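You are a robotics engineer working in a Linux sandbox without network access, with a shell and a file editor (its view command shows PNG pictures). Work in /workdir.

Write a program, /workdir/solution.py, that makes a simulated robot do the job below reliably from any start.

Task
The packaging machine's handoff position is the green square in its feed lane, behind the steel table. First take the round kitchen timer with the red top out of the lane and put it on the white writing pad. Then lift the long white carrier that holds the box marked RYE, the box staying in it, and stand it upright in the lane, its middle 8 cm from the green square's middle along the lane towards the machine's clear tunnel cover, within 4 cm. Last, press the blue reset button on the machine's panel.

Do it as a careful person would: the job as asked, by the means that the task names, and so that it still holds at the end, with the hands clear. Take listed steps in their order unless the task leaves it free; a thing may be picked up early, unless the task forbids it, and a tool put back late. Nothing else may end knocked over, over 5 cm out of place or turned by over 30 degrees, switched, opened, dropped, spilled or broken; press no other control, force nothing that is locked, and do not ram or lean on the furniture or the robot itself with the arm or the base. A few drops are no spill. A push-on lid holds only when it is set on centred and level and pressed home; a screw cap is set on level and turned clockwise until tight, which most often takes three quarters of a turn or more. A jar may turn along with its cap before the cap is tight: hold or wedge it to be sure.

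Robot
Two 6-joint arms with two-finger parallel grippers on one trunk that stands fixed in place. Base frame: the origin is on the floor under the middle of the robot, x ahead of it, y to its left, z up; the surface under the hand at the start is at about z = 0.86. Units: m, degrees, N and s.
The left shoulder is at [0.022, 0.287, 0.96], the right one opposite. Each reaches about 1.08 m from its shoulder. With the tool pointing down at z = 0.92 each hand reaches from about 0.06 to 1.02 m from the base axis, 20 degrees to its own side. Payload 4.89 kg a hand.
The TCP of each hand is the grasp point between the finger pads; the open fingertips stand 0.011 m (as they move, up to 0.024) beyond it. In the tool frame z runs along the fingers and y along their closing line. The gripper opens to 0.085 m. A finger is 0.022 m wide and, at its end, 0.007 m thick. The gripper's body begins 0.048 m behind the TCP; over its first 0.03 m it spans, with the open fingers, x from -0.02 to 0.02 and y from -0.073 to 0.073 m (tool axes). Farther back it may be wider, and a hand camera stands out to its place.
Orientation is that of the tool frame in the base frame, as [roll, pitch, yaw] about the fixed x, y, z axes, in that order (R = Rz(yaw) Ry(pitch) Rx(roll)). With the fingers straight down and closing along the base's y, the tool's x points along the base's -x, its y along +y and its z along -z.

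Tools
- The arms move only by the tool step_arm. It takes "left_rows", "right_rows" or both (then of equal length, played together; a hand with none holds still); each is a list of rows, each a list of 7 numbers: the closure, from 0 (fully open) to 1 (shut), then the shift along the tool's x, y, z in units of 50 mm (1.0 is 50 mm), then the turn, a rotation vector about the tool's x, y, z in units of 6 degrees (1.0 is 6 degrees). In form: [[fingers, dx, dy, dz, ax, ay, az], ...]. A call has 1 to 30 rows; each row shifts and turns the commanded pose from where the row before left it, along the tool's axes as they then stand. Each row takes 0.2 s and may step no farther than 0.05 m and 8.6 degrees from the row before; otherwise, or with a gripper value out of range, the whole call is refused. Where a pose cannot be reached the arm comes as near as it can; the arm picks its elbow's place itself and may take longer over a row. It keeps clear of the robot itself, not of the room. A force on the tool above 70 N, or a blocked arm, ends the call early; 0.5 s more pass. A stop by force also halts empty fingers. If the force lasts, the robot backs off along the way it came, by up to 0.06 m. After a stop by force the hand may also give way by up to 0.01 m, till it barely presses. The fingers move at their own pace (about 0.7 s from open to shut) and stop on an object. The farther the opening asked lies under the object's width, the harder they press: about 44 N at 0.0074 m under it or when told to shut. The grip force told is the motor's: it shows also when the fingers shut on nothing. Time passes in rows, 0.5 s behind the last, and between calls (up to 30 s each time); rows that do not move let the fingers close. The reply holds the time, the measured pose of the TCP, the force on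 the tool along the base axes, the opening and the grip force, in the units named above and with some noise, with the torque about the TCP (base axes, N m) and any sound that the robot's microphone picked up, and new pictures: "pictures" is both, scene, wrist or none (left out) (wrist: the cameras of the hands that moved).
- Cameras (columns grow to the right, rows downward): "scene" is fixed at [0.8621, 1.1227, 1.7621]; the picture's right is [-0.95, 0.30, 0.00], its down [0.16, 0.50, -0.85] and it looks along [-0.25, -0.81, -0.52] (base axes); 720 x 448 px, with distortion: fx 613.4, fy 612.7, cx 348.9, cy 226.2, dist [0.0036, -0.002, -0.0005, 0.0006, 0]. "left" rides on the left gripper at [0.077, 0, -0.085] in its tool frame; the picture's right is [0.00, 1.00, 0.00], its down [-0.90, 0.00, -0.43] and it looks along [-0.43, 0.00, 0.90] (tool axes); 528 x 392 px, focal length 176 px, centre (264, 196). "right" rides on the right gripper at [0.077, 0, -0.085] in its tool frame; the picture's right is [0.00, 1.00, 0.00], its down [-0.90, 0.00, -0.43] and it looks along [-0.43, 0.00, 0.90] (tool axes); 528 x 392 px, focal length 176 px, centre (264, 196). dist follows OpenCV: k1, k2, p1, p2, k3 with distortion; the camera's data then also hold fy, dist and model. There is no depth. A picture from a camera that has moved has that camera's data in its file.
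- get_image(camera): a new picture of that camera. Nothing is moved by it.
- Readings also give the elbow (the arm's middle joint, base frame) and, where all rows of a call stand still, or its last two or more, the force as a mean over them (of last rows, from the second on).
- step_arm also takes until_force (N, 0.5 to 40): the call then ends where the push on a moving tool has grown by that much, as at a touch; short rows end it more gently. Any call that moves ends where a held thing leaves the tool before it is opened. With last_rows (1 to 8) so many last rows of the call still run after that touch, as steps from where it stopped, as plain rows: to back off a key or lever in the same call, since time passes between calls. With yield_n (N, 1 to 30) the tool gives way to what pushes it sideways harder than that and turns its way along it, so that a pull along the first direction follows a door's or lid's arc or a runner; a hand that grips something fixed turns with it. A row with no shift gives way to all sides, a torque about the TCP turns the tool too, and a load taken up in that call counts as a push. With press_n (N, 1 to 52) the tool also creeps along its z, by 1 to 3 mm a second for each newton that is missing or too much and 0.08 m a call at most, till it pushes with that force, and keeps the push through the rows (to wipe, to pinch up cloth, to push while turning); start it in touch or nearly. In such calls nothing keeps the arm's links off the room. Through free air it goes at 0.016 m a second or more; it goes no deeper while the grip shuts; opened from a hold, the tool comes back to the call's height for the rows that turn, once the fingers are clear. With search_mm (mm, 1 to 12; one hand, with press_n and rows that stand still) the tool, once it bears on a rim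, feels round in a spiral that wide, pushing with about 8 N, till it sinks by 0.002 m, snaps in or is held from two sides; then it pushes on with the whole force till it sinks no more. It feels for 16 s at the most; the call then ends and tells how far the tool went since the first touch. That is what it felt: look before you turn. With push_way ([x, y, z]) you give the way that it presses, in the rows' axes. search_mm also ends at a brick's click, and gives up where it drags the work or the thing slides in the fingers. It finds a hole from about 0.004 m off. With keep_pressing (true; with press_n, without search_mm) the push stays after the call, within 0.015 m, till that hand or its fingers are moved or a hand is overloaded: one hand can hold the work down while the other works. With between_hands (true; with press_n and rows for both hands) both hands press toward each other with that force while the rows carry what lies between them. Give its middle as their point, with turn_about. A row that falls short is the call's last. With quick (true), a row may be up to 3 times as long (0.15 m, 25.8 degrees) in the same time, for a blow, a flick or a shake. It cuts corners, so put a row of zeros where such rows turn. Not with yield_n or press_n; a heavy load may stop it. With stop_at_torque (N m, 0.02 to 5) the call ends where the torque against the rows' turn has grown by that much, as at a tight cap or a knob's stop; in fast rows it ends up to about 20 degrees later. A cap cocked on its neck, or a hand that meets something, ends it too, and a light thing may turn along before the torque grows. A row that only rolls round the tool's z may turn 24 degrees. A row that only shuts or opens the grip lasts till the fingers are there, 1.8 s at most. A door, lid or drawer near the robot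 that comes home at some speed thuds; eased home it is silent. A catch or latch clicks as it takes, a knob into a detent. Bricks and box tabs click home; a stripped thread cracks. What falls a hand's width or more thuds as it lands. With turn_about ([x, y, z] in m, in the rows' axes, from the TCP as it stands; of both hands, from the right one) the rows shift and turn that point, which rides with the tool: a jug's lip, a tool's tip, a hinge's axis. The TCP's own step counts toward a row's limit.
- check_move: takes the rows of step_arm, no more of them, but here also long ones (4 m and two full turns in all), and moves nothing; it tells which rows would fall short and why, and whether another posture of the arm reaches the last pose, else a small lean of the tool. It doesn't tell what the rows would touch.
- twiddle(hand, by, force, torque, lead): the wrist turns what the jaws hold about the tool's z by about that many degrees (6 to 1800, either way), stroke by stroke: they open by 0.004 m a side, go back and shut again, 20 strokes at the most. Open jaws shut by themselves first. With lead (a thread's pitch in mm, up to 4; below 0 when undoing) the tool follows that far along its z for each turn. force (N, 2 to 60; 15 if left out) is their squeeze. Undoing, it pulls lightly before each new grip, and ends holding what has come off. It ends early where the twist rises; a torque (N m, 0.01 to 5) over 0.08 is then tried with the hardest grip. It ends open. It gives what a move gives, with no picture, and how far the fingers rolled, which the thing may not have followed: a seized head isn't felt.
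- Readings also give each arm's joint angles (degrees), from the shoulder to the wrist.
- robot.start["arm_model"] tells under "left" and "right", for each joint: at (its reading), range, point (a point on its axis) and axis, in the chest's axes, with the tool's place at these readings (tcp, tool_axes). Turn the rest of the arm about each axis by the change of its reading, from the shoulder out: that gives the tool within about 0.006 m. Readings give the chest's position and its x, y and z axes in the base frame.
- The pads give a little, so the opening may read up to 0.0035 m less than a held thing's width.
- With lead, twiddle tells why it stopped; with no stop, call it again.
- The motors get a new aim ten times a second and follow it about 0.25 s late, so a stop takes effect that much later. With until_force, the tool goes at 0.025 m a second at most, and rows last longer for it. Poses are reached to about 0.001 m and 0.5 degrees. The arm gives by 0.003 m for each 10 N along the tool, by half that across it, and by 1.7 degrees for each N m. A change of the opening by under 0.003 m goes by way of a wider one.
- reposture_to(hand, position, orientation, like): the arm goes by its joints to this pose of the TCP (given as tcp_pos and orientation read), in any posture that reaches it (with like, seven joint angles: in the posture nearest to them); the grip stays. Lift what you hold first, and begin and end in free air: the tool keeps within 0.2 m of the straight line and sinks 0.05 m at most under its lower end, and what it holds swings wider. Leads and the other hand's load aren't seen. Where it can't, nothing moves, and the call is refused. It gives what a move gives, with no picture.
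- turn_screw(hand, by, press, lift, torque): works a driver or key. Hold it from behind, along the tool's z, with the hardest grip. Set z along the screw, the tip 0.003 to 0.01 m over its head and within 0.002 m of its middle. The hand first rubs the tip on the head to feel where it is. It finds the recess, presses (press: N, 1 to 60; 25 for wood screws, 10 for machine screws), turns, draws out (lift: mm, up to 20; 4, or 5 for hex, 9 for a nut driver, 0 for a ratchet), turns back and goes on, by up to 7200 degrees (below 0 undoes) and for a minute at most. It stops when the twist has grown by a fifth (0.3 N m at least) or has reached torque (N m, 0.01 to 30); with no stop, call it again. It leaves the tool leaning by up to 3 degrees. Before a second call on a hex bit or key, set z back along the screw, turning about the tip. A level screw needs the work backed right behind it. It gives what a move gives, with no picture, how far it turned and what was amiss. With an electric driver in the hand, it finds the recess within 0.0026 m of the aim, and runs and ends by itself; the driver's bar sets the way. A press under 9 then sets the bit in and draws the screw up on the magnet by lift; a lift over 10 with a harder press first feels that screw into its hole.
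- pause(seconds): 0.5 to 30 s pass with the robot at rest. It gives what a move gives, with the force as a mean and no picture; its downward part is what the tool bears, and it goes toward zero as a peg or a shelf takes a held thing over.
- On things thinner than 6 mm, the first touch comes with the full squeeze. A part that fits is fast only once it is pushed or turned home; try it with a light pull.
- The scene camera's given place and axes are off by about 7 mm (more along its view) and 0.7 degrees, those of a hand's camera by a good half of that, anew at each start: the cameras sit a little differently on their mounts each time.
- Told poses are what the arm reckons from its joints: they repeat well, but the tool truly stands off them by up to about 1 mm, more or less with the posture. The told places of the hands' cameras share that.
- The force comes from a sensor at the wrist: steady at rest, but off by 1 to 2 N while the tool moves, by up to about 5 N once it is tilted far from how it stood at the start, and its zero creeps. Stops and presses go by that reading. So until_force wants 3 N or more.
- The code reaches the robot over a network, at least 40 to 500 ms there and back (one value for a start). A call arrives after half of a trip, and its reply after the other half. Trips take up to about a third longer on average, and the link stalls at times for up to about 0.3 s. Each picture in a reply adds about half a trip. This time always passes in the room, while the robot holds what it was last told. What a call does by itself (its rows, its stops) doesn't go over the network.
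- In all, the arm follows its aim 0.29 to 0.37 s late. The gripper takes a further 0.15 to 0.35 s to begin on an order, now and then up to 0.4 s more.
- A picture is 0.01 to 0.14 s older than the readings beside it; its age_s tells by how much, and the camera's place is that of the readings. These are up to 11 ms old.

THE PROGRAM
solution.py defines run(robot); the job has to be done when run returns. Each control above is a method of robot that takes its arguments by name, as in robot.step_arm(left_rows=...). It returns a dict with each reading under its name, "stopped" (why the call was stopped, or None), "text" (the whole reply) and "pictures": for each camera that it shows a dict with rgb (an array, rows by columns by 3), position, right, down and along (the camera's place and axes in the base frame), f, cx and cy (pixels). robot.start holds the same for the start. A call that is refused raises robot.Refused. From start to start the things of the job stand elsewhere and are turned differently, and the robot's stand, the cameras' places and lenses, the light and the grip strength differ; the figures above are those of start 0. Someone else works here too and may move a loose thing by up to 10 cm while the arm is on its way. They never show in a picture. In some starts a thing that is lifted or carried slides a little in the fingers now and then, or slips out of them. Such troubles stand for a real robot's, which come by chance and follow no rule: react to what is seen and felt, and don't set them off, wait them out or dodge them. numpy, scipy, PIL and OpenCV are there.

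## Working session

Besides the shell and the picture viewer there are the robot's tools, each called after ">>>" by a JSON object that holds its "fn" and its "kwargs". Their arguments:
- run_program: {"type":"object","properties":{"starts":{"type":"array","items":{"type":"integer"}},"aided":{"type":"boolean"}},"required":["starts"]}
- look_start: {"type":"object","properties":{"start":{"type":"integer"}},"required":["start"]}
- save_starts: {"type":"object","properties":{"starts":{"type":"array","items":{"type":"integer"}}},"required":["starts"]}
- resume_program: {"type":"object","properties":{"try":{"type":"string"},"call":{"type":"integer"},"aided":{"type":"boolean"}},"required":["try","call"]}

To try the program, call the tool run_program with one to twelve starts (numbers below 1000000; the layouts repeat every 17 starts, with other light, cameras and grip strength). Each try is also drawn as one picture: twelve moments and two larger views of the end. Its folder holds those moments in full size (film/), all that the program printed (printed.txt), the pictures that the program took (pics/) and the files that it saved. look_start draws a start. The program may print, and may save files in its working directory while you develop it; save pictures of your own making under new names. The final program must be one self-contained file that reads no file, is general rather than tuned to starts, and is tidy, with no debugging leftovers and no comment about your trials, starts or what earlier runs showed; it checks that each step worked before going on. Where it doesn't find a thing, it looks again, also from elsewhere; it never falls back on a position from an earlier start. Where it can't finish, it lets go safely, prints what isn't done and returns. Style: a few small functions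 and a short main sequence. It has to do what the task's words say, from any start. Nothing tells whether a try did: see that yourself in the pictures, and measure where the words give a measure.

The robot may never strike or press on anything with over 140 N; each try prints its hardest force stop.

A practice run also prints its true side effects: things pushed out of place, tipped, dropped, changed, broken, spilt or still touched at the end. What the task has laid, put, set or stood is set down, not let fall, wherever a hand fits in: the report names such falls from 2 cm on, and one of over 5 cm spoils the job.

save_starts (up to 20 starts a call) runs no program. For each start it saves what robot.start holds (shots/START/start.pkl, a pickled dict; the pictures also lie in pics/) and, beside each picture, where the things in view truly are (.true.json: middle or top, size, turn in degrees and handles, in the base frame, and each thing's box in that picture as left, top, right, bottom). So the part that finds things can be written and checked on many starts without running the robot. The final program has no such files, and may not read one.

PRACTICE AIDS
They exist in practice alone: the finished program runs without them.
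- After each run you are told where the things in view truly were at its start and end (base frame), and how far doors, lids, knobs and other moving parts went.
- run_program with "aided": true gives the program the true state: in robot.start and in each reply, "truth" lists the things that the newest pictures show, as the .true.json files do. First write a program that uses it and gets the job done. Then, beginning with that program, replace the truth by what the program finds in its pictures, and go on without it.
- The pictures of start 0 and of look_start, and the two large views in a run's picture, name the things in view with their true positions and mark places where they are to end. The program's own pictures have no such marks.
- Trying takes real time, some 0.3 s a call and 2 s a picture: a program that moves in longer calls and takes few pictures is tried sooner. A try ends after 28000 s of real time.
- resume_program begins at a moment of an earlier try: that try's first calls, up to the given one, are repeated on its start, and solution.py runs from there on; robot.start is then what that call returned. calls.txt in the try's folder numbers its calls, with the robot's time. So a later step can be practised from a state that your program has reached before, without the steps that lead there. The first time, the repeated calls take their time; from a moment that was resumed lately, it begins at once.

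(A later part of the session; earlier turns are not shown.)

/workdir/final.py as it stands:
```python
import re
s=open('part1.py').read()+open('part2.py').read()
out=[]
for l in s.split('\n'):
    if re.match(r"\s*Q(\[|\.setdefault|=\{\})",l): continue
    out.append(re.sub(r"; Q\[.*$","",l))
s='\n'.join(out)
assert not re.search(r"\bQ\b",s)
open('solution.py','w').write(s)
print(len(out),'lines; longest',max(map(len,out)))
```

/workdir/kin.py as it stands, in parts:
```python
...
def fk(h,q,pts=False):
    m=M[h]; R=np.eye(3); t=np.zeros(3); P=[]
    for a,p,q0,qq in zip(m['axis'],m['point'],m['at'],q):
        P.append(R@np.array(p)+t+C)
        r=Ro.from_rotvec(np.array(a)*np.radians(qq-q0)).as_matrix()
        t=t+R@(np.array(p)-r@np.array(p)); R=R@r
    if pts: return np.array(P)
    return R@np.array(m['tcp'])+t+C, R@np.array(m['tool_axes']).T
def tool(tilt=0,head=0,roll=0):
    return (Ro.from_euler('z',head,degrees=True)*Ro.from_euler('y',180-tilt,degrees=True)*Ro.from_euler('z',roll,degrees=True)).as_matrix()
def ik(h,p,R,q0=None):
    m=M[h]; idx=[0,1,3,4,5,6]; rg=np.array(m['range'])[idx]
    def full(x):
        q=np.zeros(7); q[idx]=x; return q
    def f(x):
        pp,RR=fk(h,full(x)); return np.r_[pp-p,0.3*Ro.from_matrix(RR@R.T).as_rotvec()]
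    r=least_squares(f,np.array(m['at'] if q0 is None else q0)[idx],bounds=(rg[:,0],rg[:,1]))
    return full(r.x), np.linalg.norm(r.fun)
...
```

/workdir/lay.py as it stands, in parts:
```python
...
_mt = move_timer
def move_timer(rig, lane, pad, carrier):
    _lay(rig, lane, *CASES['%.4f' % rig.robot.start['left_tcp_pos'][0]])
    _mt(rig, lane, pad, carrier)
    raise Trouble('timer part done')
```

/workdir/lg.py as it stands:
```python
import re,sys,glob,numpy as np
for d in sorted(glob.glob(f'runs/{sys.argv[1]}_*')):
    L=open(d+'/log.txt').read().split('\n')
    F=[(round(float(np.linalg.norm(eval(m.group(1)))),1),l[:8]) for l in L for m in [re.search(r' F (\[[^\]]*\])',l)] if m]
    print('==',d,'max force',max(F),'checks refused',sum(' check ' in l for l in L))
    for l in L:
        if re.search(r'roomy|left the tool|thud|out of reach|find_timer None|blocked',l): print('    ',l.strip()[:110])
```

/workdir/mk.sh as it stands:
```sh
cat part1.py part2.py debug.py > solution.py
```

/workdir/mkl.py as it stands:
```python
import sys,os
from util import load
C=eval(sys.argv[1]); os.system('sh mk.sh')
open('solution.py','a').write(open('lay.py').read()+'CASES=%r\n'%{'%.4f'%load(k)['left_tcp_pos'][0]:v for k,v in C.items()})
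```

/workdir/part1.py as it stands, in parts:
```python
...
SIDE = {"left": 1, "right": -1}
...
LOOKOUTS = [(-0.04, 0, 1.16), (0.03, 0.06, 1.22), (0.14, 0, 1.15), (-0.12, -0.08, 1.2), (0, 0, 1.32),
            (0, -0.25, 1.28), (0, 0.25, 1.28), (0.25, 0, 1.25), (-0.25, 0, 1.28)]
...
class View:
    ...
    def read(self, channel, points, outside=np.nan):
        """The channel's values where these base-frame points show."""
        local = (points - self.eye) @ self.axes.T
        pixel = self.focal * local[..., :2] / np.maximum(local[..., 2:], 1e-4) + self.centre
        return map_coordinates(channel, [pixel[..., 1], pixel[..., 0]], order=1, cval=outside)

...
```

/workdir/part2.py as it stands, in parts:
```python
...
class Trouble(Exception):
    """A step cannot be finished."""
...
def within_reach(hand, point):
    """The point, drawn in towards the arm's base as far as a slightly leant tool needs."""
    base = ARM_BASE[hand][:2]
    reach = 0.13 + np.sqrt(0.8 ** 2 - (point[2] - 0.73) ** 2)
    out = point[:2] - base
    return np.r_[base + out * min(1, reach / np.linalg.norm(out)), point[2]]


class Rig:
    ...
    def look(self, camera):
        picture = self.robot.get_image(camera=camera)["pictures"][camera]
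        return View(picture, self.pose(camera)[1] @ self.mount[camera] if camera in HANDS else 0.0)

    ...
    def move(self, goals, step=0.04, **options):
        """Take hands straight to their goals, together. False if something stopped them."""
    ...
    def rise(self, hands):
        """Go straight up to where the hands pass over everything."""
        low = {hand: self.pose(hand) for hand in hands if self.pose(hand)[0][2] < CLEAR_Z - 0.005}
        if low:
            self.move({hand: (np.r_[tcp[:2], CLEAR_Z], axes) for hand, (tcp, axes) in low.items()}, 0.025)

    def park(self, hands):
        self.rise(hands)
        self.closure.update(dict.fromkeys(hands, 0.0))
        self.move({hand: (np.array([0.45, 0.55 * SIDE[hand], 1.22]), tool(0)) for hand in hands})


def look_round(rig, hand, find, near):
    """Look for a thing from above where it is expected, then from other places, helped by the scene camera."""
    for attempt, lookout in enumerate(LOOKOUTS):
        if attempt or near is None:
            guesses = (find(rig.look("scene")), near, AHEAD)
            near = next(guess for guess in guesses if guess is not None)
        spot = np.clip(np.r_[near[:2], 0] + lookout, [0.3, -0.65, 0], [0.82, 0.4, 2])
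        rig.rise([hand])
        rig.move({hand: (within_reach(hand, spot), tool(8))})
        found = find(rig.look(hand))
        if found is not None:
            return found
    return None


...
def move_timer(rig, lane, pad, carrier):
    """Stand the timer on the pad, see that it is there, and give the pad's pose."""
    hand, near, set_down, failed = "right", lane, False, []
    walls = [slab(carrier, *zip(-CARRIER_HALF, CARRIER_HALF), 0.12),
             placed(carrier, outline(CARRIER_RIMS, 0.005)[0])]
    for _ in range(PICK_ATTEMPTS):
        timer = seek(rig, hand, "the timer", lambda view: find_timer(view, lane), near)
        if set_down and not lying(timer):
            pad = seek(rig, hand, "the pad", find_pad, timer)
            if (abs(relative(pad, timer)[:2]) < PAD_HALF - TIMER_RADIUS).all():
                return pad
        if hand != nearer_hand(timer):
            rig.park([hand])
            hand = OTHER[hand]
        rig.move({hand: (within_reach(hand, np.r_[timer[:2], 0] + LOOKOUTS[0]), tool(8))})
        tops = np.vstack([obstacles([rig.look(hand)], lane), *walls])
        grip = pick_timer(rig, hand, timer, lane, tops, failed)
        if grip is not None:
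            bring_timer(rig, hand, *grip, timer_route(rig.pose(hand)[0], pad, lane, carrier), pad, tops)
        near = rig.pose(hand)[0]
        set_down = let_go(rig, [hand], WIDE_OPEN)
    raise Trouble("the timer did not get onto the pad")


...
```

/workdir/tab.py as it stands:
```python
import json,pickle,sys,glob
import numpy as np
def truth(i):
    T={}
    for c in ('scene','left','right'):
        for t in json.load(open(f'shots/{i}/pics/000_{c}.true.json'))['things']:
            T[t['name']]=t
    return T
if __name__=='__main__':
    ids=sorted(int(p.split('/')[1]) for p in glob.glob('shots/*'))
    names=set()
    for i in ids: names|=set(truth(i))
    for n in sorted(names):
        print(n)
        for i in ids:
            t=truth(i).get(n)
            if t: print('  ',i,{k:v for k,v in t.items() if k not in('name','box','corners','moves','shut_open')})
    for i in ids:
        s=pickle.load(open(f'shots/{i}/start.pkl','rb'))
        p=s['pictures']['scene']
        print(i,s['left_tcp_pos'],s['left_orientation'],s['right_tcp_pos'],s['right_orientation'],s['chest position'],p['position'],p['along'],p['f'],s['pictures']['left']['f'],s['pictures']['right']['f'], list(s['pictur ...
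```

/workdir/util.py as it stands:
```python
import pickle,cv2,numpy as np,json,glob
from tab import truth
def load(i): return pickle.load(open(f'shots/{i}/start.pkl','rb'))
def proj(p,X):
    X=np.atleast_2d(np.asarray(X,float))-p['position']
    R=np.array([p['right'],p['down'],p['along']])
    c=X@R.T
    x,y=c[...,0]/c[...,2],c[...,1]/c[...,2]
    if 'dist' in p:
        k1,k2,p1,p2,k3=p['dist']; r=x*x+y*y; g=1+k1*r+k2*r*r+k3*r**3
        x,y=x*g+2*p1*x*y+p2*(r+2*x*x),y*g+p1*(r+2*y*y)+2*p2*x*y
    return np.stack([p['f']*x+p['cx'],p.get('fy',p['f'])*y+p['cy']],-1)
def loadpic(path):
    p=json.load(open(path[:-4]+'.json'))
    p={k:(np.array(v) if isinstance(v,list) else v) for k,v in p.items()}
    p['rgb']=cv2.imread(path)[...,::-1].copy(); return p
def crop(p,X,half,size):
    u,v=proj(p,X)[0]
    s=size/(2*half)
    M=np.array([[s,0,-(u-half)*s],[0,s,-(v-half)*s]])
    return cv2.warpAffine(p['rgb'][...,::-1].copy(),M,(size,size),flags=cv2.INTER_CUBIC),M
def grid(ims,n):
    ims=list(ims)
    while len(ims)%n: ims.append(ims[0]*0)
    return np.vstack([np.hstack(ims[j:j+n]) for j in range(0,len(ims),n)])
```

```bash
cd /workdir && grep -B9 -A14 "other arm" runs/037_start12/log.txt | grep -v get_image | cut -c1-150 | tail -60; echo ======; grep -B3 -A3 "approached.*other arm" runs/037_start25/log.txt | cut -c1-150; echo =====; grep -B16 -A5 "blocked" runs/037_start7/log.txt | cut -c1-170
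```

```text
         TRUE kitchen timer [0.309, 0.158, 0.892] 42.0 8
54 94.8 r [0.3035, 0.1576, 0.907] [180  40 180] F [0.2, 0.6, 2.0] M [-0.03, -0.11, -0.12] w 0.0616 22.4
         TRUE kitchen timer [0.309, 0.158, 0.888] 42.0 7
55 96.3 r [0.3024, 0.1577, 0.9033] [ 180   40 -180] F [0.7, 1.7, 0.3] M [0.05, 0.01, -0.11] w 0.0613 21.4
     ! stopped in row 4 (right hand): the force on the tool changed by as much as was asked; the commanded pose now l
         TRUE kitchen timer [0.309, 0.158, 0.885] 44.0 0
56 97.3 r [0.3032, 0.1581, 0.9034] [180  40 180] F [0.9, -0.2, 11.1] M [-0.01, -0.01, -0.1] w 0.0613 21.4
57 99.9 r [0.3032, 0.1581, 0.9034] [180  40 180] F [0.6, 0.5, 0.1] M [0.05, 0.04, -0.07] w 0.0848 0.2
58 102.3 r [0.3048, 0.1577, 1.0512] [-180   40  180] F [0.5, 0.9, -0.3] M [0.03, 0.0, -0.12] w 0.0848 0.1
     ! right hand out of reach, approached as far as the arm can: row 8 (row 8: the arm would meet the other arm; sho
59 103.3 r [0.3048, 0.1578, 1.0511] [-180   40  180] F [0.5, 1.0, -0.4] M [0.01, -0.01, -0.13] w 0.0848 0.1
     ! right hand out of reach, approached as far as the arm can: row 1 (row 1: the arm would meet the other arm; sho
60 104.3 r [0.3048, 0.1577, 1.0511] [-180   40  180] F [0.2, 0.8, -0.2] M [0.02, -0.03, -0.12] w 0.0848 0.1
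     ! right hand out of reach, approached as far as the arm can: row 1 (row 1: the arm would meet the other arm; sho
    find_timer [0.3149 0.1567 0.864  0.     0.     0.    ] {'timer': [[0.218, 0.026, 0.062, 0.138], [0.146, 0.251, 0.248, 0.336], [0.722, 0.0, 0.0, 0.
62 106.8 r [0.3048, 0.1578, 1.0511] [-180   40  180] F [0.4, 0.7, -0.5] M [0.04, -0.03, -0.11] w 0.0848 0.0
     ! right hand out of reach, approached as far as the arm can: row 1 (row 1: the arm would meet the other arm; sho
63 107.8 r [0.3048, 0.1577, 1.0511] [-180   40  180] F [-0.1, 0.6, -0.2] M [0.05, -0.05, -0.08] w 0.0848 0.0
     ! right hand out of reach, approached as far as the arm can: row 1 (row 1: the arm would meet the other arm; sho
    find_pad [  0.3021   0.1588   0.868    0.       0.     215.3074] {'pad': [1.9, 1.58, 0.66, 0.65]} ERR [ 1.1 -1.2]
65 109.7 l [0.4496, 0.5502, 1.2201] [-180    0 -180] F [-0.7, -0.1, 0.5] M [0.02, -0.11, 0.02] w 0.0851 0.1
65 109.7 r [0.3048, 0.1578, 1.0511] [-180   40  180] F [0.6, 0.8, -0.1] M [0.03, 0.02, -0.1] w 0.0848 0.0
66 110.7 r [0.3048, 0.1578, 1.0511] [-180   40  180] F [0.2, 0.6, -0.2] M [0.04, -0.04, -0.08] w 0.0848 0.1
     ! right hand out of reach, approached as far as the arm can: row 1 (row 1: the arm would meet the other arm; sho
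67 111.6 r [0.3048, 0.1578, 1.0511] [-180   40  180] F [0.2, 0.6, -0.2] M [0.04, -0.03, -0.09] w 0.0848 0.0
     ! right hand out of reach, approached as far as the arm can: row 1 (row 1: the arm would meet the other arm; sho
68 116.3 l [0.4498, 0.5499, 1.2201] [-180    0 -180] F [-0.3, 0.3, 0.2] M [-0.04, -0.04, 0.02] w 0.0851 0.1
68 116.3 r [0.4501, -0.5518, 1.2193] [180   0 180] F [0.0, -0.2, 0.0] M [0.03, 0.01, -0.02] w 0.0848 0.0
======
62 96.0 r [0.3685, 0.2278, 1.0746] [-180   40  142] F [-0.9, -0.5, 0.3] M [0.05, -0.06, 0.05] w 0.0847 0.1
63 97.1 r [0.3691, 0.2288, 1.0778] [-180   40  142] F [-0.1, -0.3, -0.4] M [-0.01, -0.01, 0.0] w 0.0847 0.1
64 98.2 r [0.3691, 0.2287, 1.0777] [-180   40  142] F [-0.3, -0.3, -0.6] M [-0.01, -0.03, 0.03] w 0.0847 0.1
     ! right hand out of reach, approached as far as the arm can: row 1 (row 1: the arm would meet the other arm; sho
65 get_image {'camera': 'right'}
    find_timer [0.355  0.2403 0.864  0.     0.     0.    ] {'timer': [[0.172, -0.04, 0.105, 0.0], [0.828, 0.0, 0.0, 0.0], [0.07, 0.307, 0.306, 0.008]]
66 100.5 r [0.3691, 0.2287, 1.0778] [-180   40  142] F [-0.3, -0.4, -0.6] M [-0.01, -0.03, 0.02] w 0.0847 0.1
     ! right hand out of reach, approached as far as the arm can: row 1 (row 1: the arm would meet the other arm; sho
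67 get_image {'camera': 'right'}
    find_pad None {'pad': [1.68, 1.53]} 
68 get_image {'camera': 'scene'}
=====
29 51.1 r [0.8919, -0.2978, 0.9297] [-180   40  140] F [-1.2, -0.7, 0.1] M [0.13, -0.1, 0.11] w 0.0853 0.1
30 get_image {'camera': 'right'}
    timer_is_at  {'at': [0.99, 0.838, 1.028, 1.059, 1.011, 1.203, 1.265, 0.74, 0.337]} 
31 54.9 r [0.8919, -0.2979, 0.9298] [-180   40  140] F [-0.9, -0.2, 0.1] M [0.12, -0.09, 0.06] w 0.0615 26.0
32 56.5 r [0.8909, -0.2977, 0.9797] [-180   40  140] F [-1.2, -0.7, -2.6] M [0.08, -0.15, 0.09] w 0.0615 26.4
         TRUE kitchen timer [0.891, -0.298, 0.967] -119.0 0
33 59.0 r [0.8411, -0.2189, 0.9996] [-180   40  179] F [-1.8, 0.3, -0.5] M [0.02, -0.22, -0.05] w 0.0 20.0
     ! stopped in row 6 (right hand): the held thing left the tool; the commanded pose is now the measured one
         TRUE kitchen timer [0.872, -0.268, 0.917] -107.0 0
34 60.9 l [0.4495, 0.5501, 1.2201] [ 180    0 -180] F [0.0, -0.3, 0.1] M [0.04, 0.02, 0.01] w 0.0853 0.0
34 60.9 r [0.8407, -0.2198, 0.9993] [-180   40  179] F [-1.7, 0.1, -0.1] M [0.06, -0.17, -0.03] w 0.0 20.3
36 66.8 r [0.8999, -0.2175, 0.9812] [148 -45  44] F [-2.1, -0.1, 0.3] M [0.08, -0.12, -0.03] w 0.0 20.0
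37 68.9 r [0.9011, -0.219, 0.9536] [148 -46  44] F [-2.7, 0.4, -0.1] M [0.03, -0.22, -0.08] w 0.0 19.6
     ! the right forearm leant on something, up to 59 N
     ! hardest press of base, trunk or arm so far: 45 N
     ! stops so far: 1
     ! stopped in row 5 (right hand): the arm was blocked (forearm on something outside); the commanded pose is now t
38 71.6 r [0.901, -0.2192, 0.9538] [148 -46  44] F [-1.5, -0.1, -0.3] M [0.09, -0.13, -0.03] w 0.0853 0.1
     ! the right forearm leant on something, up to 19 N
     ! hardest press of base, trunk or arm so far: 45 N
     ! stops so far: 1
39 73.1 r [0.9008, -0.2189, 1.0026] [148 -46  44] F [-2.2, 0.1, -1.0] M [0.08, -0.27, -0.06] w 0.0853 0.0
```

```bash
cd /workdir && cat > sc.py <<'E'
from kin import *
np.set_printoptions(precision=3,suppress=True,linewidth=200)
def chain(h,p,R):
    q,e=ik(h,np.array(p),R); P=fk(h,q,True); return np.vstack([P,p]),q,e
def dist(A,B):
    a=np.linspace(A[:-1],A[1:],15); b=np.linspace(B[:-1],B[1:],15)
    d=np.linalg.norm(a[:,:,None,None]-b[None,None],axis=-1); i=np.unravel_index(d.argmin(),d.shape)
    return round(d.min(),3),i[1],a[i[0],i[1]],i[3],b[i[2],i[3]]
C=[('B',[0.3048,0.1578,1.051],40,0),('B',[0.2905,0.1903,1.074],35,20),('B',[0.3674,0.2294,0.934],40,8),('B',[0.3674,0.229,1.075],40,8),('B',[0.369,0.2287,1.078],40,38),('ok',[0.369,0.228,1.08],35,20),('ok',[0.28,0.215,1.08],15,20),('ok',[0.3,0.215,1.16],8,0),('ok',[0.28,0.215,1.08],40,221),('?',[0.28,0.215,1.08],25,20),('?',[0.25,0.3,1.08],15,20)]
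if __name__=='__main__':
  for park in ([0.45,0.55,1.22],[0.45,0.65,1.22],[0.35,0.75,1.22],[0.55,0.6,1.22]):
    L,q,e=chain('left',park,tool(0)); print(park,q,e); print(L)
    for k,p,t,hd in C:
        R,q,e=chain('right',p,tool(t,hd)); print(k,p,t,hd,round(e,3),*dist(R,L))
  print(chain('right',C[0][1],tool(40,0))[0])
E
python3 sc.py; grep -h "other arm" -m1 runs/037_start25/log.txt
```

```text
[0.45, 0.55, 1.22] [-37.455 -12.695   0.     89.799  77.104  89.995 -37.461] 1.459266929567621e-10
[[ 0.06   0.42   0.96 ]
 [ 0.144  0.31   0.96 ]
 [ 0.144  0.31   0.96 ]
 [-0.01   0.358  1.375]
 [ 0.293  0.59   1.462]
 [ 0.371  0.489  1.462]
 [ 0.45   0.55   1.362]
 [ 0.45   0.55   1.22 ]]
B [0.3048, 0.1578, 1.051] 40 0 0.0 0.217 6 [0.214 0.158 1.16 ] 2 [0.089 0.327 1.108]
B [0.2905, 0.1903, 1.074] 35 20 0.0 0.217 6 [0.28  0.186 1.091] 2 [0.122 0.317 1.019]
B [0.3674, 0.2294, 0.934] 40 8 0.0 0.179 5 [0.255 0.197 1.05 ] 2 [0.133 0.314 0.99 ]
B [0.3674, 0.229, 1.075] 40 8 0.0 0.226 5 [0.233 0.177 1.199] 2 [0.078 0.331 1.138]
B [0.369, 0.2287, 1.078] 40 38 0.0 0.265 6 [0.348 0.213 1.109] 2 [0.122 0.317 1.019]
ok [0.369, 0.228, 1.08] 35 20 0.0 0.254 5 [0.272 0.179 1.204] 2 [0.089 0.327 1.108]
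ok [0.28, 0.215, 1.08] 15 20 0.0 0.198 6 [0.28  0.215 1.08 ] 2 [0.122 0.317 1.019]
ok [0.3, 0.215, 1.16] 8 0 0.0 0.242 6 [0.3   0.215 1.16 ] 2 [0.1   0.324 1.078]
ok [0.28, 0.215, 1.08] 40 221 0.08 0.198 6 [0.28  0.215 1.08 ] 2 [0.122 0.317 1.019]
? [0.28, 0.215, 1.08] 25 20 0.0 0.198 6 [0.28  0.215 1.08 ] 2 [0.122 0.317 1.019]
? [0.25, 0.3, 1.08] 15 20 0.0 0.143 6 [0.25 0.3  1.08] 2 [0.122 0.317 1.019]
[0.45, 0.65, 1.22] [-47.74   -6.912   0.     85.109  78.196  89.995 -47.746] 6.245970325042207e-14
[[0.06  0.42  0.96 ]
 [0.162 0.327 0.96 ]
 [0.162 0.327 0.96 ]
 [0.031 0.377 1.382]
 [0.289 0.661 1.462]
 [0.383 0.576 1.462]
 [0.45  0.65  1.362]
 [0.45  0.65  1.22 ]]
B [0.3048, 0.1578, 1.051] 40 0 0.0 0.217 6 [0.214 0.158 1.16 ] 2 [0.115 0.345 1.111]
B [0.2905, 0.1903, 1.074] 35 20 0.0 0.213 6 [0.285 0.188 1.082] 2 [0.143 0.334 1.02 ]
B [0.3674, 0.2294, 0.934] 40 8 0.0 0.177 6 [0.277 0.217 1.043] 2 [0.153 0.331 0.99 ]
B [0.3674, 0.229, 1.075] 40 8 0.0 0.219 5 [0.255 0.197 1.191] 2 [0.106 0.349 1.141]
B [0.369, 0.2287, 1.078] 40 38 0.0 0.254 6 [0.354 0.217 1.101] 2 [0.143 0.334 1.02 ]
ok [0.369, 0.228, 1.08] 35 20 0.0 0.245 6 [0.292 0.2   1.196] 2 [0.115 0.345 1.111]
ok [0.28, 0.215, 1.08] 15 20 0.0 0.191 6 [0.28  0.215 1.08 ] 2 [0.143 0.334 1.02 ]
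ok [0.3, 0.215, 1.16] 8 0 0.0 0.23 6 [0.3   0.215 1.16 ] 2 [0.125 0.342 1.08 ]
ok [0.28, 0.215, 1.08] 40 221 0.08 0.191 6 [0.28  0.215 1.08 ] 2 [0.143 0.334 1.02 ]
? [0.28, 0.215, 1.08] 25 20 0.0 0.191 6 [0.28  0.215 1.08 ] 2 [0.143 0.334 1.02 ]
? [0.25, 0.3, 1.08] 15 20 0.0 0.126 6 [0.25 0.3  1.08] 2 [0.134 0.338 1.05 ]
[0.35, 0.75, 1.22] [-66.443  -8.776   0.     86.69   77.914  89.995 -66.449] 3.647851914521115e-12
[[0.06  0.42  0.96 ]
 [0.187 0.365 0.96 ]
 [0.187 0.365 0.96 ]
 [0.04  0.358 1.38 ]
 [0.194 0.709 1.462]
 [0.31  0.658 1.462]
 [0.35  0.75  1.362]
 [0.35  0.75  1.22 ]]
B [0.3048, 0.1578, 1.051] 40 0 0.0 0.224 6 [0.214 0.158 1.16 ] 2 [0.124 0.362 1.14 ]
B [0.2905, 0.1903, 1.074] 35 20 0.0 0.22 6 [0.28  0.186 1.091] 2 [0.155 0.363 1.05 ]
B [0.3674, 0.2294, 0.934] 40 8 0.0 0.186 6 [0.277 0.217 1.043] 2 [0.166 0.364 1.02 ]
B [0.3674, 0.229, 1.075] 40 8 0.0 0.216 5 [0.27  0.21  1.186] 2 [0.124 0.362 1.14 ]
B [0.369, 0.2287, 1.078] 40 38 0.0 0.251 6 [0.369 0.229 1.078] 2 [0.166 0.364 1.02 ]
ok [0.369, 0.228, 1.08] 35 20 0.0 0.24 6 [0.292 0.2   1.196] 2 [0.124 0.362 1.14 ]
ok [0.28, 0.215, 1.08] 15 20 0.0 0.196 6 [0.28  0.215 1.08 ] 2 [0.155 0.363 1.05 ]
ok [0.3, 0.215, 1.16] 8 0 0.0 0.227 6 [0.3   0.215 1.16 ] 2 [0.134 0.362 1.11 ]
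ok [0.28, 0.215, 1.08] 40 221 0.08 0.196 6 [0.28  0.215 1.08 ] 2 [0.155 0.363 1.05 ]
? [0.28, 0.215, 1.08] 25 20 0.0 0.196 6 [0.28  0.215 1.08 ] 2 [0.155 0.363 1.05 ]
? [0.25, 0.3, 1.08] 15 20 0.0 0.118 6 [0.25 0.3  1.08] 2 [0.155 0.363 1.05 ]
[0.55, 0.6, 1.22] [-35.041   2.744   0.     75.84   78.584  89.995 -35.047] 4.335801382005702e-12
[[0.06  0.42  0.96 ]
 [0.139 0.307 0.96 ]
 [0.139 0.307 0.96 ]
 [0.081 0.426 1.384]
 [0.395 0.647 1.462]
 [0.468 0.543 1.462]
 [0.55  0.6   1.362]
 [0.55  0.6   1.22 ]]
B [0.3048, 0.1578, 1.051] 40 0 0.0 0.219 6 [0.214 0.158 1.16 ] 2 [0.123 0.341 1.081]
B [0.2905, 0.1903, 1.074] 35 20 0.0 0.214 6 [0.269 0.182 1.107] 2 [0.127 0.332 1.051]
B [0.3674, 0.2294, 0.934] 40 8 0.0 0.179 5 [0.255 0.197 1.05 ] 2 [0.135 0.315 0.99 ]
B [0.3674, 0.229, 1.075] 40 8 0.0 0.219 5 [0.27  0.21  1.186] 2 [0.118 0.349 1.112]
B [0.369, 0.2287, 1.078] 40 38 0.0 0.258 6 [0.338 0.205 1.125] 2 [0.127 0.332 1.051]
ok [0.369, 0.228, 1.08] 35 20 0.0 0.244 6 [0.292 0.2   1.196] 2 [0.114 0.358 1.142]
ok [0.28, 0.215, 1.08] 15 20 0.0 0.194 6 [0.28  0.215 1.08 ] 2 [0.131 0.324 1.021]
ok [0.3, 0.215, 1.16] 8 0 0.0 0.231 6 [0.3   0.215 1.16 ] 2 [0.118 0.349 1.112]
ok [0.28, 0.215, 1.08] 40 221 0.08 0.194 6 [0.28  0.215 1.08 ] 2 [0.131 0.324 1.021]
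? [0.28, 0.215, 1.08] 25 20 0.0 0.194 6 [0.28  0.215 1.08 ] 2 [0.131 0.324 1.021]
? [0.25, 0.3, 1.08] 15 20 0.0 0.131 6 [0.25 0.3  1.08] 2 [0.127 0.332 1.051]
[[ 0.06  -0.42   0.96 ]
 [-0.068 -0.368  0.96 ]
 [-0.068 -0.368  0.96 ]
 [ 0.097 -0.309  1.369]
 [ 0.231  0.022  1.206]
 [ 0.113  0.069  1.206]
 [ 0.214  0.158  1.16 ]
 [ 0.305  0.158  1.051]]
50 check right hand would fall short: row 2 (row 2: the arm would meet the other arm; short by 0.054 m and 0.0 degrees; no clear posture re
```

```bash
cd /workdir && cat > sc2.py <<'E'
from sc import *
import solution as So
for k,p,t,hd in C:
    R,q,e=chain('right',p,tool(t,hd)); A=tool(t,hd); cam=p+A@[0.095,0,-0.1]
    fa=np.linspace(R[3],R[4],30)
    print(k,p,t,hd,'q',q.round(),'w1',R[4],'w2',R[5],'cam-forearm %.3f'%np.linalg.norm(fa-cam,axis=1).min())
E
python3 sc2.py; grep -h "check.*other arm" runs/037_start25/log.txt | cut -c1-140; python3 - <<'E'
from util import *
S=load(0); print(S['arm_model']['right']['range'])
E
```

```text
B [0.3048, 0.1578, 1.051] 40 0 q [ 68.  16.   0.  98. 132. 127.  62.] w1 [0.231 0.022 1.206] w2 [0.113 0.069 1.206] cam-forearm 0.205
B [0.2905, 0.1903, 1.074] 35 20 q [ 66.  14.   0.  98. 137. 115.  41.] w1 [0.24  0.009 1.229] w2 [0.124 0.06  1.229] cam-forearm 0.201
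B [0.3674, 0.2294, 0.934] 40 8 q [ 64.  33.   0.  95. 153. 122.  49.] w1 [0.288 0.071 1.077] w2 [0.174 0.126 1.077] cam-forearm 0.197
B [0.3674, 0.229, 1.075] 40 8 q [ 64.  24.   0.  86. 134. 122.  49.] w1 [0.288 0.07  1.218] w2 [0.174 0.126 1.218] cam-forearm 0.197
B [0.369, 0.2287, 1.078] 40 38 q [ 58.  18.   0.  96. 153. 103.  16.] w1 [ 0.313 -0.001  1.202] w2 [0.205 0.066 1.202] cam-forearm 0.188
ok [0.369, 0.228, 1.08] 35 20 q [ 61.  21.   0.  88. 136. 112.  36.] w1 [0.307 0.042 1.232] w2 [0.196 0.103 1.232] cam-forearm 0.198
ok [0.28, 0.215, 1.08] 15 20 q [ 63.  19.   0.  81. 111. 100.  42.] w1 [0.29  0.049 1.295] w2 [0.177 0.106 1.295] cam-forearm 0.225
ok [0.3, 0.215, 1.16] 8 0 q [60. 23.  0. 61. 88. 97. 60.] w1 [0.328 0.065 1.393] w2 [0.217 0.128 1.393] cam-forearm 0.250
ok [0.28, 0.215, 1.08] 40 221 q [ 53.  56.   0.  15.  29.  79. 175.] w1 [0.487 0.165 1.324] w2 [0.385 0.241 1.324] cam-forearm 0.286
? [0.28, 0.215, 1.08] 25 20 q [ 66.  17.   0.  88. 123. 108.  43.] w1 [0.261 0.041 1.268] w2 [0.145 0.093 1.268] cam-forearm 0.215
? [0.25, 0.3, 1.08] 15 20 q [ 68.  29.   0.  65. 105. 101.  48.] w1 [0.273 0.14  1.296] w2 [0.155 0.187 1.296] cam-forearm 0.230
50 check right hand would fall short: row 2 (row 2: the arm would meet the other arm; short by 0.054 m and 0.0 degrees; no clear posture re
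51 check right hand would fall short: row 2 (row 2: the arm would meet the other arm; short by 0.063 m and 0.0 degrees; no clear posture re
52 check right hand would fall short: row 2 (row 2: the arm would meet the other arm; short by 0.046 m and 0.0 degrees; no clear posture re
53 check right hand would fall short: row 2 (row 2: the arm would meet the other arm; short by 0.02 m and 0.0 degrees; no clear posture rea
54 check right hand would fall short: row 2 (row 2: the arm would meet the other arm; short by 0.018 m and 0.0 degrees; no clear posture re
55 check right hand would fall short: row 2 (row 2: the arm would meet the other arm; short by 0.011 m and 0.0 degrees; no clear posture re
[[-170.0, 170.0], [-95.0, 112.0], [0.0, 0.0], [2.0, 164.0], [-66.0, 273.0], [-170.0, 170.0], [-175.0, 175.0]]
```

View /workdir/runs/037_start12/film.png

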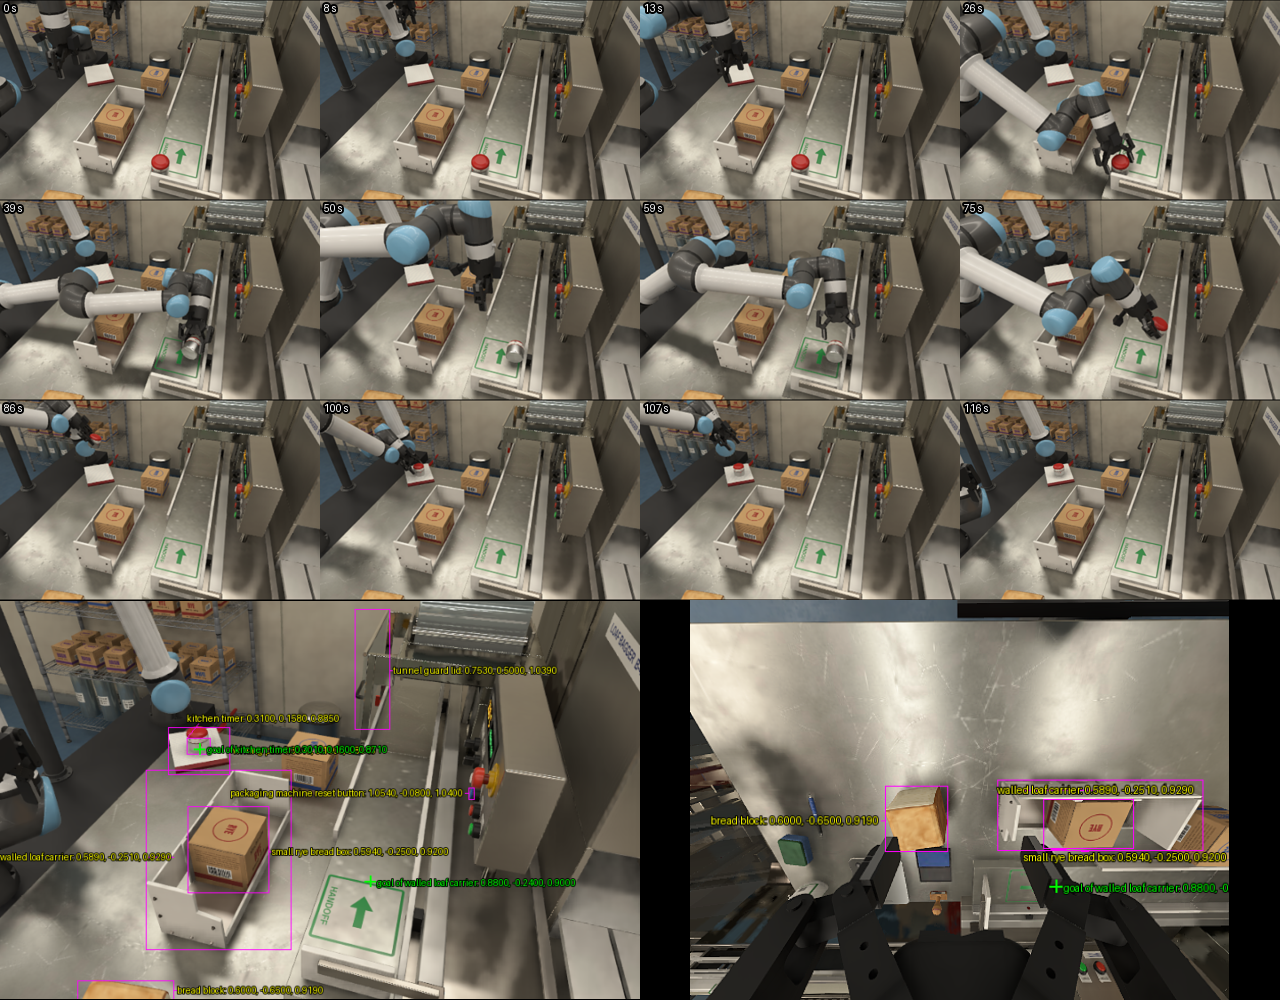

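```bash
cd /workdir && python3 - <<'E'
s=open('part2.py').read()
old='''        rig.rise([hand])
        rig.move({hand: (within_reach(hand, spot), tool(8))})
        found = find(rig.look(hand))
'''
new='''        rig.go_over(hand, spot)
        found = find(rig.look(hand))
'''
assert old in s
s=s.replace(old,new)
old='''        self.move({hand: (np.array([0.45, 0.55 * SIDE[hand], 1.22]), tool(0)) for hand in hands})
'''
new=old+'''
    def go_over(self, hand, spot):
        """Take an empty hand to look down from a spot, by way of its parking place if it is hemmed in."""
        goal = {hand: (within_reach(hand, spot), tool(8))}
        self.rise([hand])
        self.move(goal)
        if "would meet the other arm" in self.state["text"]:
            self.park([hand])
            self.move(goal)
'''
assert old in s
s=s.replace(old,new)
old='''        rig.move({hand: (within_reach(hand, np.r_[timer[:2], 0] + LOOKOUTS[0]), tool(8))})
'''
assert old in s
s=s.replace(old,'''        rig.go_over(hand, np.r_[timer[:2], 0] + LOOKOUTS[0])
''')
open('part2.py','w').write(s)
s=open('lay.py').read().replace('''    _mt(rig, lane, pad, carrier)
    raise Trouble('timer part done')''','''    return _mt(rig, lane, pad, carrier)''')
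open('lay.py','w').write(s)
E
python3 mkl.py "{25:(0.92,0.0,100),17:(0.93,0.0,260),12:(0.93,0.02,75)}"
```

```text
(no output)
```

>>> {"fn": "run_program", "kwargs": {"starts": [25,17,12], "aided": true}}

```text
start 25: the program ran to its end; ended at 193 s after 112 calls; force stops 0; side effects: none; picture: runs/038_start25/film.png
truly, at the start (base frame, m): kitchen timer middle [0.864, -0.125, 0.917], turned -47.0 degrees; writing pad middle [0.367, 0.227, 0.864], turned -53.0 degrees; walled loaf carrier middle [0.631, -0.001, 0.929], turned 0.0 degrees; packaging machine handoff position top [0.88, -0.07, 0.9], turned -90.0 degrees; packaging machine reset button middle [1.054, 0.17, 1.04], slid to -0.0 (shut 0.0, open 0.004); small white bread box middle [0.706, 0.36, 0.915], turned -92.0 degrees; small rye bread box middle [0.636, 0.0, 0.92], turned -90.0 degrees
truly, at the end (base frame, m): kitchen timer middle [0.358, 0.242, 0.885], turned -87.0 degrees; writing pad middle [0.367, 0.227, 0.864], turned -53.0 degrees; walled loaf carrier middle [0.881, 0.011, 0.969], turned -1.0 degrees; packaging machine reset button middle [1.054, 0.17, 1.04], slid to -0.0 (shut 0.0, open 0.004); bread block middle [0.6, -0.4, 0.919]; pen middle [0.63, -0.71, 0.865], turned -6.0 degrees; small white bread box middle [0.706, 0.36, 0.915], turned -92.0 degrees; dial middle [0.358, 0.242, 0.916], turned to 0.0 degrees (shut 0.0, open 355.0)
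truly, parts that move: packaging machine reset button slides from 0 (shut) to 4 (open) mm: -0 at the start, -0 to 3.6 on the way, -0 at the end; tunnel guard lid turns from 0 (shut) to 195 (open) degrees: -0 at the start, -0 to -0 on the way, -0 at the end; tool drawer slides from 0 (shut) to 360 (open) mm: 0 at the start, 0 to 0 on the way, 0 at the end; dial turns from 0 (shut) to 355 (open) degrees: 0 at the start, 0 to 0.2 on the way, 0 at the end; feed pusher slides from 0 (shut) to 1280 (open) mm: 0 at the start, 0 to 0 on the way, 0 at the end; packaging machine emergency stop slides from 0 (shut) to 8 (open) mm: 0 at the start, 0 to 0 on the way, 0 at the end; packaging machine start button slides from 0 (shut) to 4 (open) mm: -0 at the start, -0 to -0 on the way, -0 at the end; packaging machine stop button slides from 0 (shut) to 4 (open) mm: -0 at the start, -0 to -0 on the way, -0 at the end
laid [ 0.9119 -0.0999  0.931   0.     90.     96.8315]

start 17: the program ran to its end; ended at 177 s after 118 calls; force stops 0; side effects: none; picture: runs/038_start17/film.png
truly, at the start (base frame, m): kitchen timer middle [0.909, -0.264, 0.917], turned -173.0 degrees; writing pad middle [0.28, 0.215, 0.864], turned 8.0 degrees; walled loaf carrier middle [0.462, -0.151, 0.929], turned 0.0 degrees; packaging machine handoff position top [0.88, -0.22, 0.9], turned -90.0 degrees; packaging machine reset button middle [1.054, 0.02, 1.04], slid to -0.0 (shut 0.0, open 0.004); small rye bread box middle [0.467, -0.15, 0.92], turned -90.0 degrees; small white bread box middle [0.537, 0.21, 0.915], turned -92.0 degrees; bread block middle [0.6, -0.55, 0.919]
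truly, at the end (base frame, m): kitchen timer middle [0.273, 0.219, 0.885], turned -28.0 degrees; writing pad middle [0.28, 0.215, 0.864], turned 8.0 degrees; walled loaf carrier middle [0.878, -0.14, 0.969], turned 0.0 degrees; packaging machine reset button middle [1.054, 0.02, 1.04], slid to -0.0 (shut 0.0, open 0.004); bread block middle [0.6, -0.55, 0.919]; tunnel guard lid middle [0.753, 0.6, 1.039], turned to -0.0 degrees (shut 0.0, open 195.0)
truly, parts that move: packaging machine reset button slides from 0 (shut) to 4 (open) mm: -0 at the start, -0 to 3.3 on the way, -0 at the end; tunnel guard lid turns from 0 (shut) to 195 (open) degrees: -0 at the start, -0 to -0 on the way, -0 at the end; tool drawer slides from 0 (shut) to 360 (open) mm: 0 at the start, 0 to 0 on the way, 0 at the end; dial turns from 0 (shut) to 355 (open) degrees: 0 at the start, 0 to 3.2 on the way, 0.4 at the end; packaging machine emergency stop slides from 0 (shut) to 8 (open) mm: 0 at the start, 0 to 0 on the way, 0 at the end; feed pusher slides from 0 (shut) to 1280 (open) mm: 0 at the start, 0 to 0 on the way, 0 at the end; packaging machine start button slides from 0 (shut) to 4 (open) mm: -0 at the start, -0 to -0 on the way, -0 at the end; packaging machine stop button slides from 0 (shut) to 4 (open) mm: -0 at the start, -0 to -0 on the way, -0 at the end
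laid [  0.9333  -0.1931   0.931    0.      90.     271.0372]

start 12: the program ran to its end; ended at 177 s after 106 calls; force stops 0; side effects: none; picture: runs/038_start12/film.png
truly, at the start (base frame, m): kitchen timer middle [0.827, -0.402, 0.917], turned -40.0 degrees; writing pad middle [0.301, 0.16, 0.864], turned -145.0 degrees; walled loaf carrier middle [0.589, -0.251, 0.929], turned 0.0 degrees; packaging machine handoff position top [0.88, -0.32, 0.9], turned -90.0 degrees; packaging machine reset button middle [1.054, -0.08, 1.04], slid to -0.0 (shut 0.0, open 0.004); small rye bread box middle [0.594, -0.25, 0.92], turned -90.0 degrees; small white bread box middle [0.664, 0.11, 0.915], turned -92.0 degrees; dial middle [0.827, -0.402, 0.948], turned to 0.0 degrees (shut 0.0, open 355.0)
truly, at the end (base frame, m): kitchen timer middle [0.3, 0.161, 0.885], turned 169.0 degrees; writing pad middle [0.301, 0.16, 0.864], turned -145.0 degrees; walled loaf carrier middle [0.877, -0.244, 0.969], turned 1.0 degrees; packaging machine reset button middle [1.054, -0.08, 1.04], slid to -0.0 (shut 0.0, open 0.004); bread block middle [0.6, -0.65, 0.919]; tunnel guard lid middle [0.753, 0.5, 1.039], turned to -0.0 degrees (shut 0.0, open 195.0)
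truly, parts that move: packaging machine reset button slides from 0 (shut) to 4 (open) mm: -0 at the start, -0 to 3.4 on the way, -0 at the end; dial turns from 0 (shut) to 355 (open) degrees: 0 at the start, 0 to 2.4 on the way, 1 at the end; tunnel guard lid turns from 0 (shut) to 195 (open) degrees: -0 at the start, -0 to -0 on the way, -0 at the end; packaging machine emergency stop slides from 0 (shut) to 8 (open) mm: 0 at the start, 0 to 0 on the way, 0 at the end; feed pusher slides from 0 (shut) to 1280 (open) mm: 0 at the start, 0 to 0 on the way, 0 at the end; packaging machine start button slides from 0 (shut) to 4 (open) mm: -0 at the start, -0 to -0 on the way, -0 at the end; packaging machine stop button slides from 0 (shut) to 4 (open) mm: -0 at the start, -0 to -0 on the way, -0 at the end; counter clear button slides from 0 (shut) to 4 (open) mm: -0 at the start, -0 to -0 on the way, -0 at the end
laid [ 0.9223 -0.3342  0.931   0.     90.     81.0203]
```

```bash
cd /workdir && python3 final.py; python3 lg.py 038
```

```text
804 lines; longest 116
== runs/038_start12 max force (15.5, '41 64.0 ') checks refused 17
     roomy_grip  {'room': [-0.007, 0.03, 40.0]}
     ! right hand out of reach, approached as far as the arm can: row 1 (row 1: joint 3 at its end (1 is at the sho
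     roomy_grip  {'room': [1.021, 0.03, 55.0]}
     roomy_grip  {'room': [-0.004, 0.031, 40.0]}
== runs/038_start17 max force (13.2, '50 70.8 ') checks refused 17
     roomy_grip  {'room': [-0.007, 0.03, 40.0]}
     roomy_grip  {'room': [-0.003, 0.03, 40.0]}
     roomy_grip  {'room': [1.019, 0.03, 55.0]}
     ! right hand out of reach, approached as far as the arm can: row 5 (row 5: the arm would meet the other arm; s
     roomy_grip  {'room': [-0.003, 0.032, 40.0]}
== runs/038_start25 max force (9.0, '73 107.6') checks refused 9
     roomy_grip  {'room': [-0.007, 0.03, 40.0]}
     roomy_grip  {'room': [-0.007, 0.03, 40.0]}
     ! right hand out of reach, approached as far as the arm can: row 2 (row 2: joint 3 at its end (1 is at the sho
     ! right hand out of reach, approached as far as the arm can: row 6 (row 6: joint 3 at its end (1 is at the sho
     ! right hand out of reach, approached as far as the arm can: row 2 (row 2: joint 3 at its end (1 is at the sho
     roomy_grip  {'room': [0.01, 0.03, 70.0]}
     roomy_grip  {'room': [-0.006, 0.029, 40.0]}
     ! right hand out of reach, approached as far as the arm can: row 1 (row 1: the arm would meet the other arm; s
```

```bash
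cd /workdir && python3 final.py && cp solution.py sol_039.py && diff sol_032.py solution.py; grep -n "open(\|truth\|import \|print(" solution.py; python3 -m pyflakes solution.py 2>&1 | head -3
```

```text
804 lines; longest 116
48c48,49
< LYING_GRIPS = (0.03,), [(tilt, 180 * (tilt < 0)) for tilt in (-115, -90, -70, -50, 40, 55, 70, 90, 115)]
---
> LYING_GRIPS = (0.03,), [(tilt, 180 * (tilt < 0) + slant)
>                         for tilt in (-115, -90, -70, -50, 40, 55, 70, 90, 115) for slant in (-16, 0, 16)]
257,258c258,261
<     inside, outside = (np.c_[radius * np.cos(angles), radius * np.sin(angles), np.full(9, TIMER_CAP_BASE)]
<                        for radius in (TIMER_RADIUS - 0.012, TIMER_RADIUS + 0.012))
---
>     outward = np.c_[np.cos(angles), np.sin(angles), np.zeros(9)]
>     side_on = max(0.005 - 0.15 * (towards[2] - TIMER_CAP_BASE), 0)  # a low camera has the red above the edge
>     inside, outside = (TIMER_RADIUS * outward + TIMER_CAP_BASE * UP + way * (0.012 * outward - side_on * UP)
>                        for way in (-1, 1))
403,404c406,409
<     def reaches(self, hand, goal):
<         reply = self.robot.check_move(**{hand + "_rows": self.rows(hand, goal, 1)})
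---
>     def reaches(self, hand, goal, down_to):
>         """Whether the hand gets to the goal, and from there straight down to a height."""
>         descent = np.r_[self.closure[hand], (down_to - goal[0][2]) * UP @ goal[1] / 0.05, 0, 0, 0].tolist()
>         reply = self.robot.check_move(**{hand + "_rows": self.rows(hand, goal, 1) + [descent]})
440a446,454
>     def go_over(self, hand, spot):
>         """Take an empty hand to look down from a spot, by way of its parking place if it is hemmed in."""
>         goal = {hand: (within_reach(hand, spot), tool(8))}
>         self.rise([hand])
>         self.move(goal)
>         if "would meet the other arm" in self.state["text"]:
>             self.park([hand])
>             self.move(goal)
> 
449,450c463
<         rig.rise([hand])
<         rig.move({hand: (within_reach(hand, spot), tool(8))})
---
>         rig.go_over(hand, spot)
511c524
<     shape, options = hand_shape(), []
---
>     shape, lifts, options = hand_shape(), np.arange(0, 0.13, 0.01), []
518,519c531,533
<                 swept = tcp + shape @ axes.T + np.arange(0, 0.13, 0.01)[:, None, None] * UP
<                 room = min(tree.query(swept, distance_upper_bound=0.02)[0].min(), 0.02)
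---
>                 swept = tcp + shape @ axes.T + lifts[:, None, None] * UP
>                 room = tree.query(swept, distance_upper_bound=0.02)[0].min(1, initial=0.02)
>                 blocked = (1 + 2 * lying(timer) * lifts[room < 0.007]).max(initial=0)
522,523c536,538
<                 awkward = 4e-5 * angle_between(natural, axes) + 1e-4 * abs(tilt - 15) + 0.3 * height
<                 options.append((awkward - room + (room < 0.007) + again, height, tilt, (tcp, axes)))
---
>                 awkward = (4e-5 * angle_between(natural, axes) + 1e-4 * abs(tilt - 15)
>                            + 0.3 * height + 0.03 * abs(axes[:, 1] @ UP))
>                 options.append((awkward - room.min() + blocked + again, height, tilt, (tcp, axes)))
525c540
<         if rig.reaches(hand, (over(tcp), axes)):
---
>         if rig.reaches(hand, (over(tcp), axes), tcp[2] - 0.01):
600c615
<         rig.move({hand: (within_reach(hand, np.r_[timer[:2], 0] + LOOKOUTS[0]), tool(8))})
---
>         rig.go_over(hand, np.r_[timer[:2], 0] + LOOKOUTS[0])
6:import itertools
8:import cv2
9:import numpy as np
10:from scipy.ndimage import map_coordinates
11:from scipy.spatial import cKDTree
12:from scipy.spatial.transform import Rotation
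801:        print(f"Stopped: {trouble}. Not done: {', '.join(to_do)}.")
python3.13: No module named pyflakes
```

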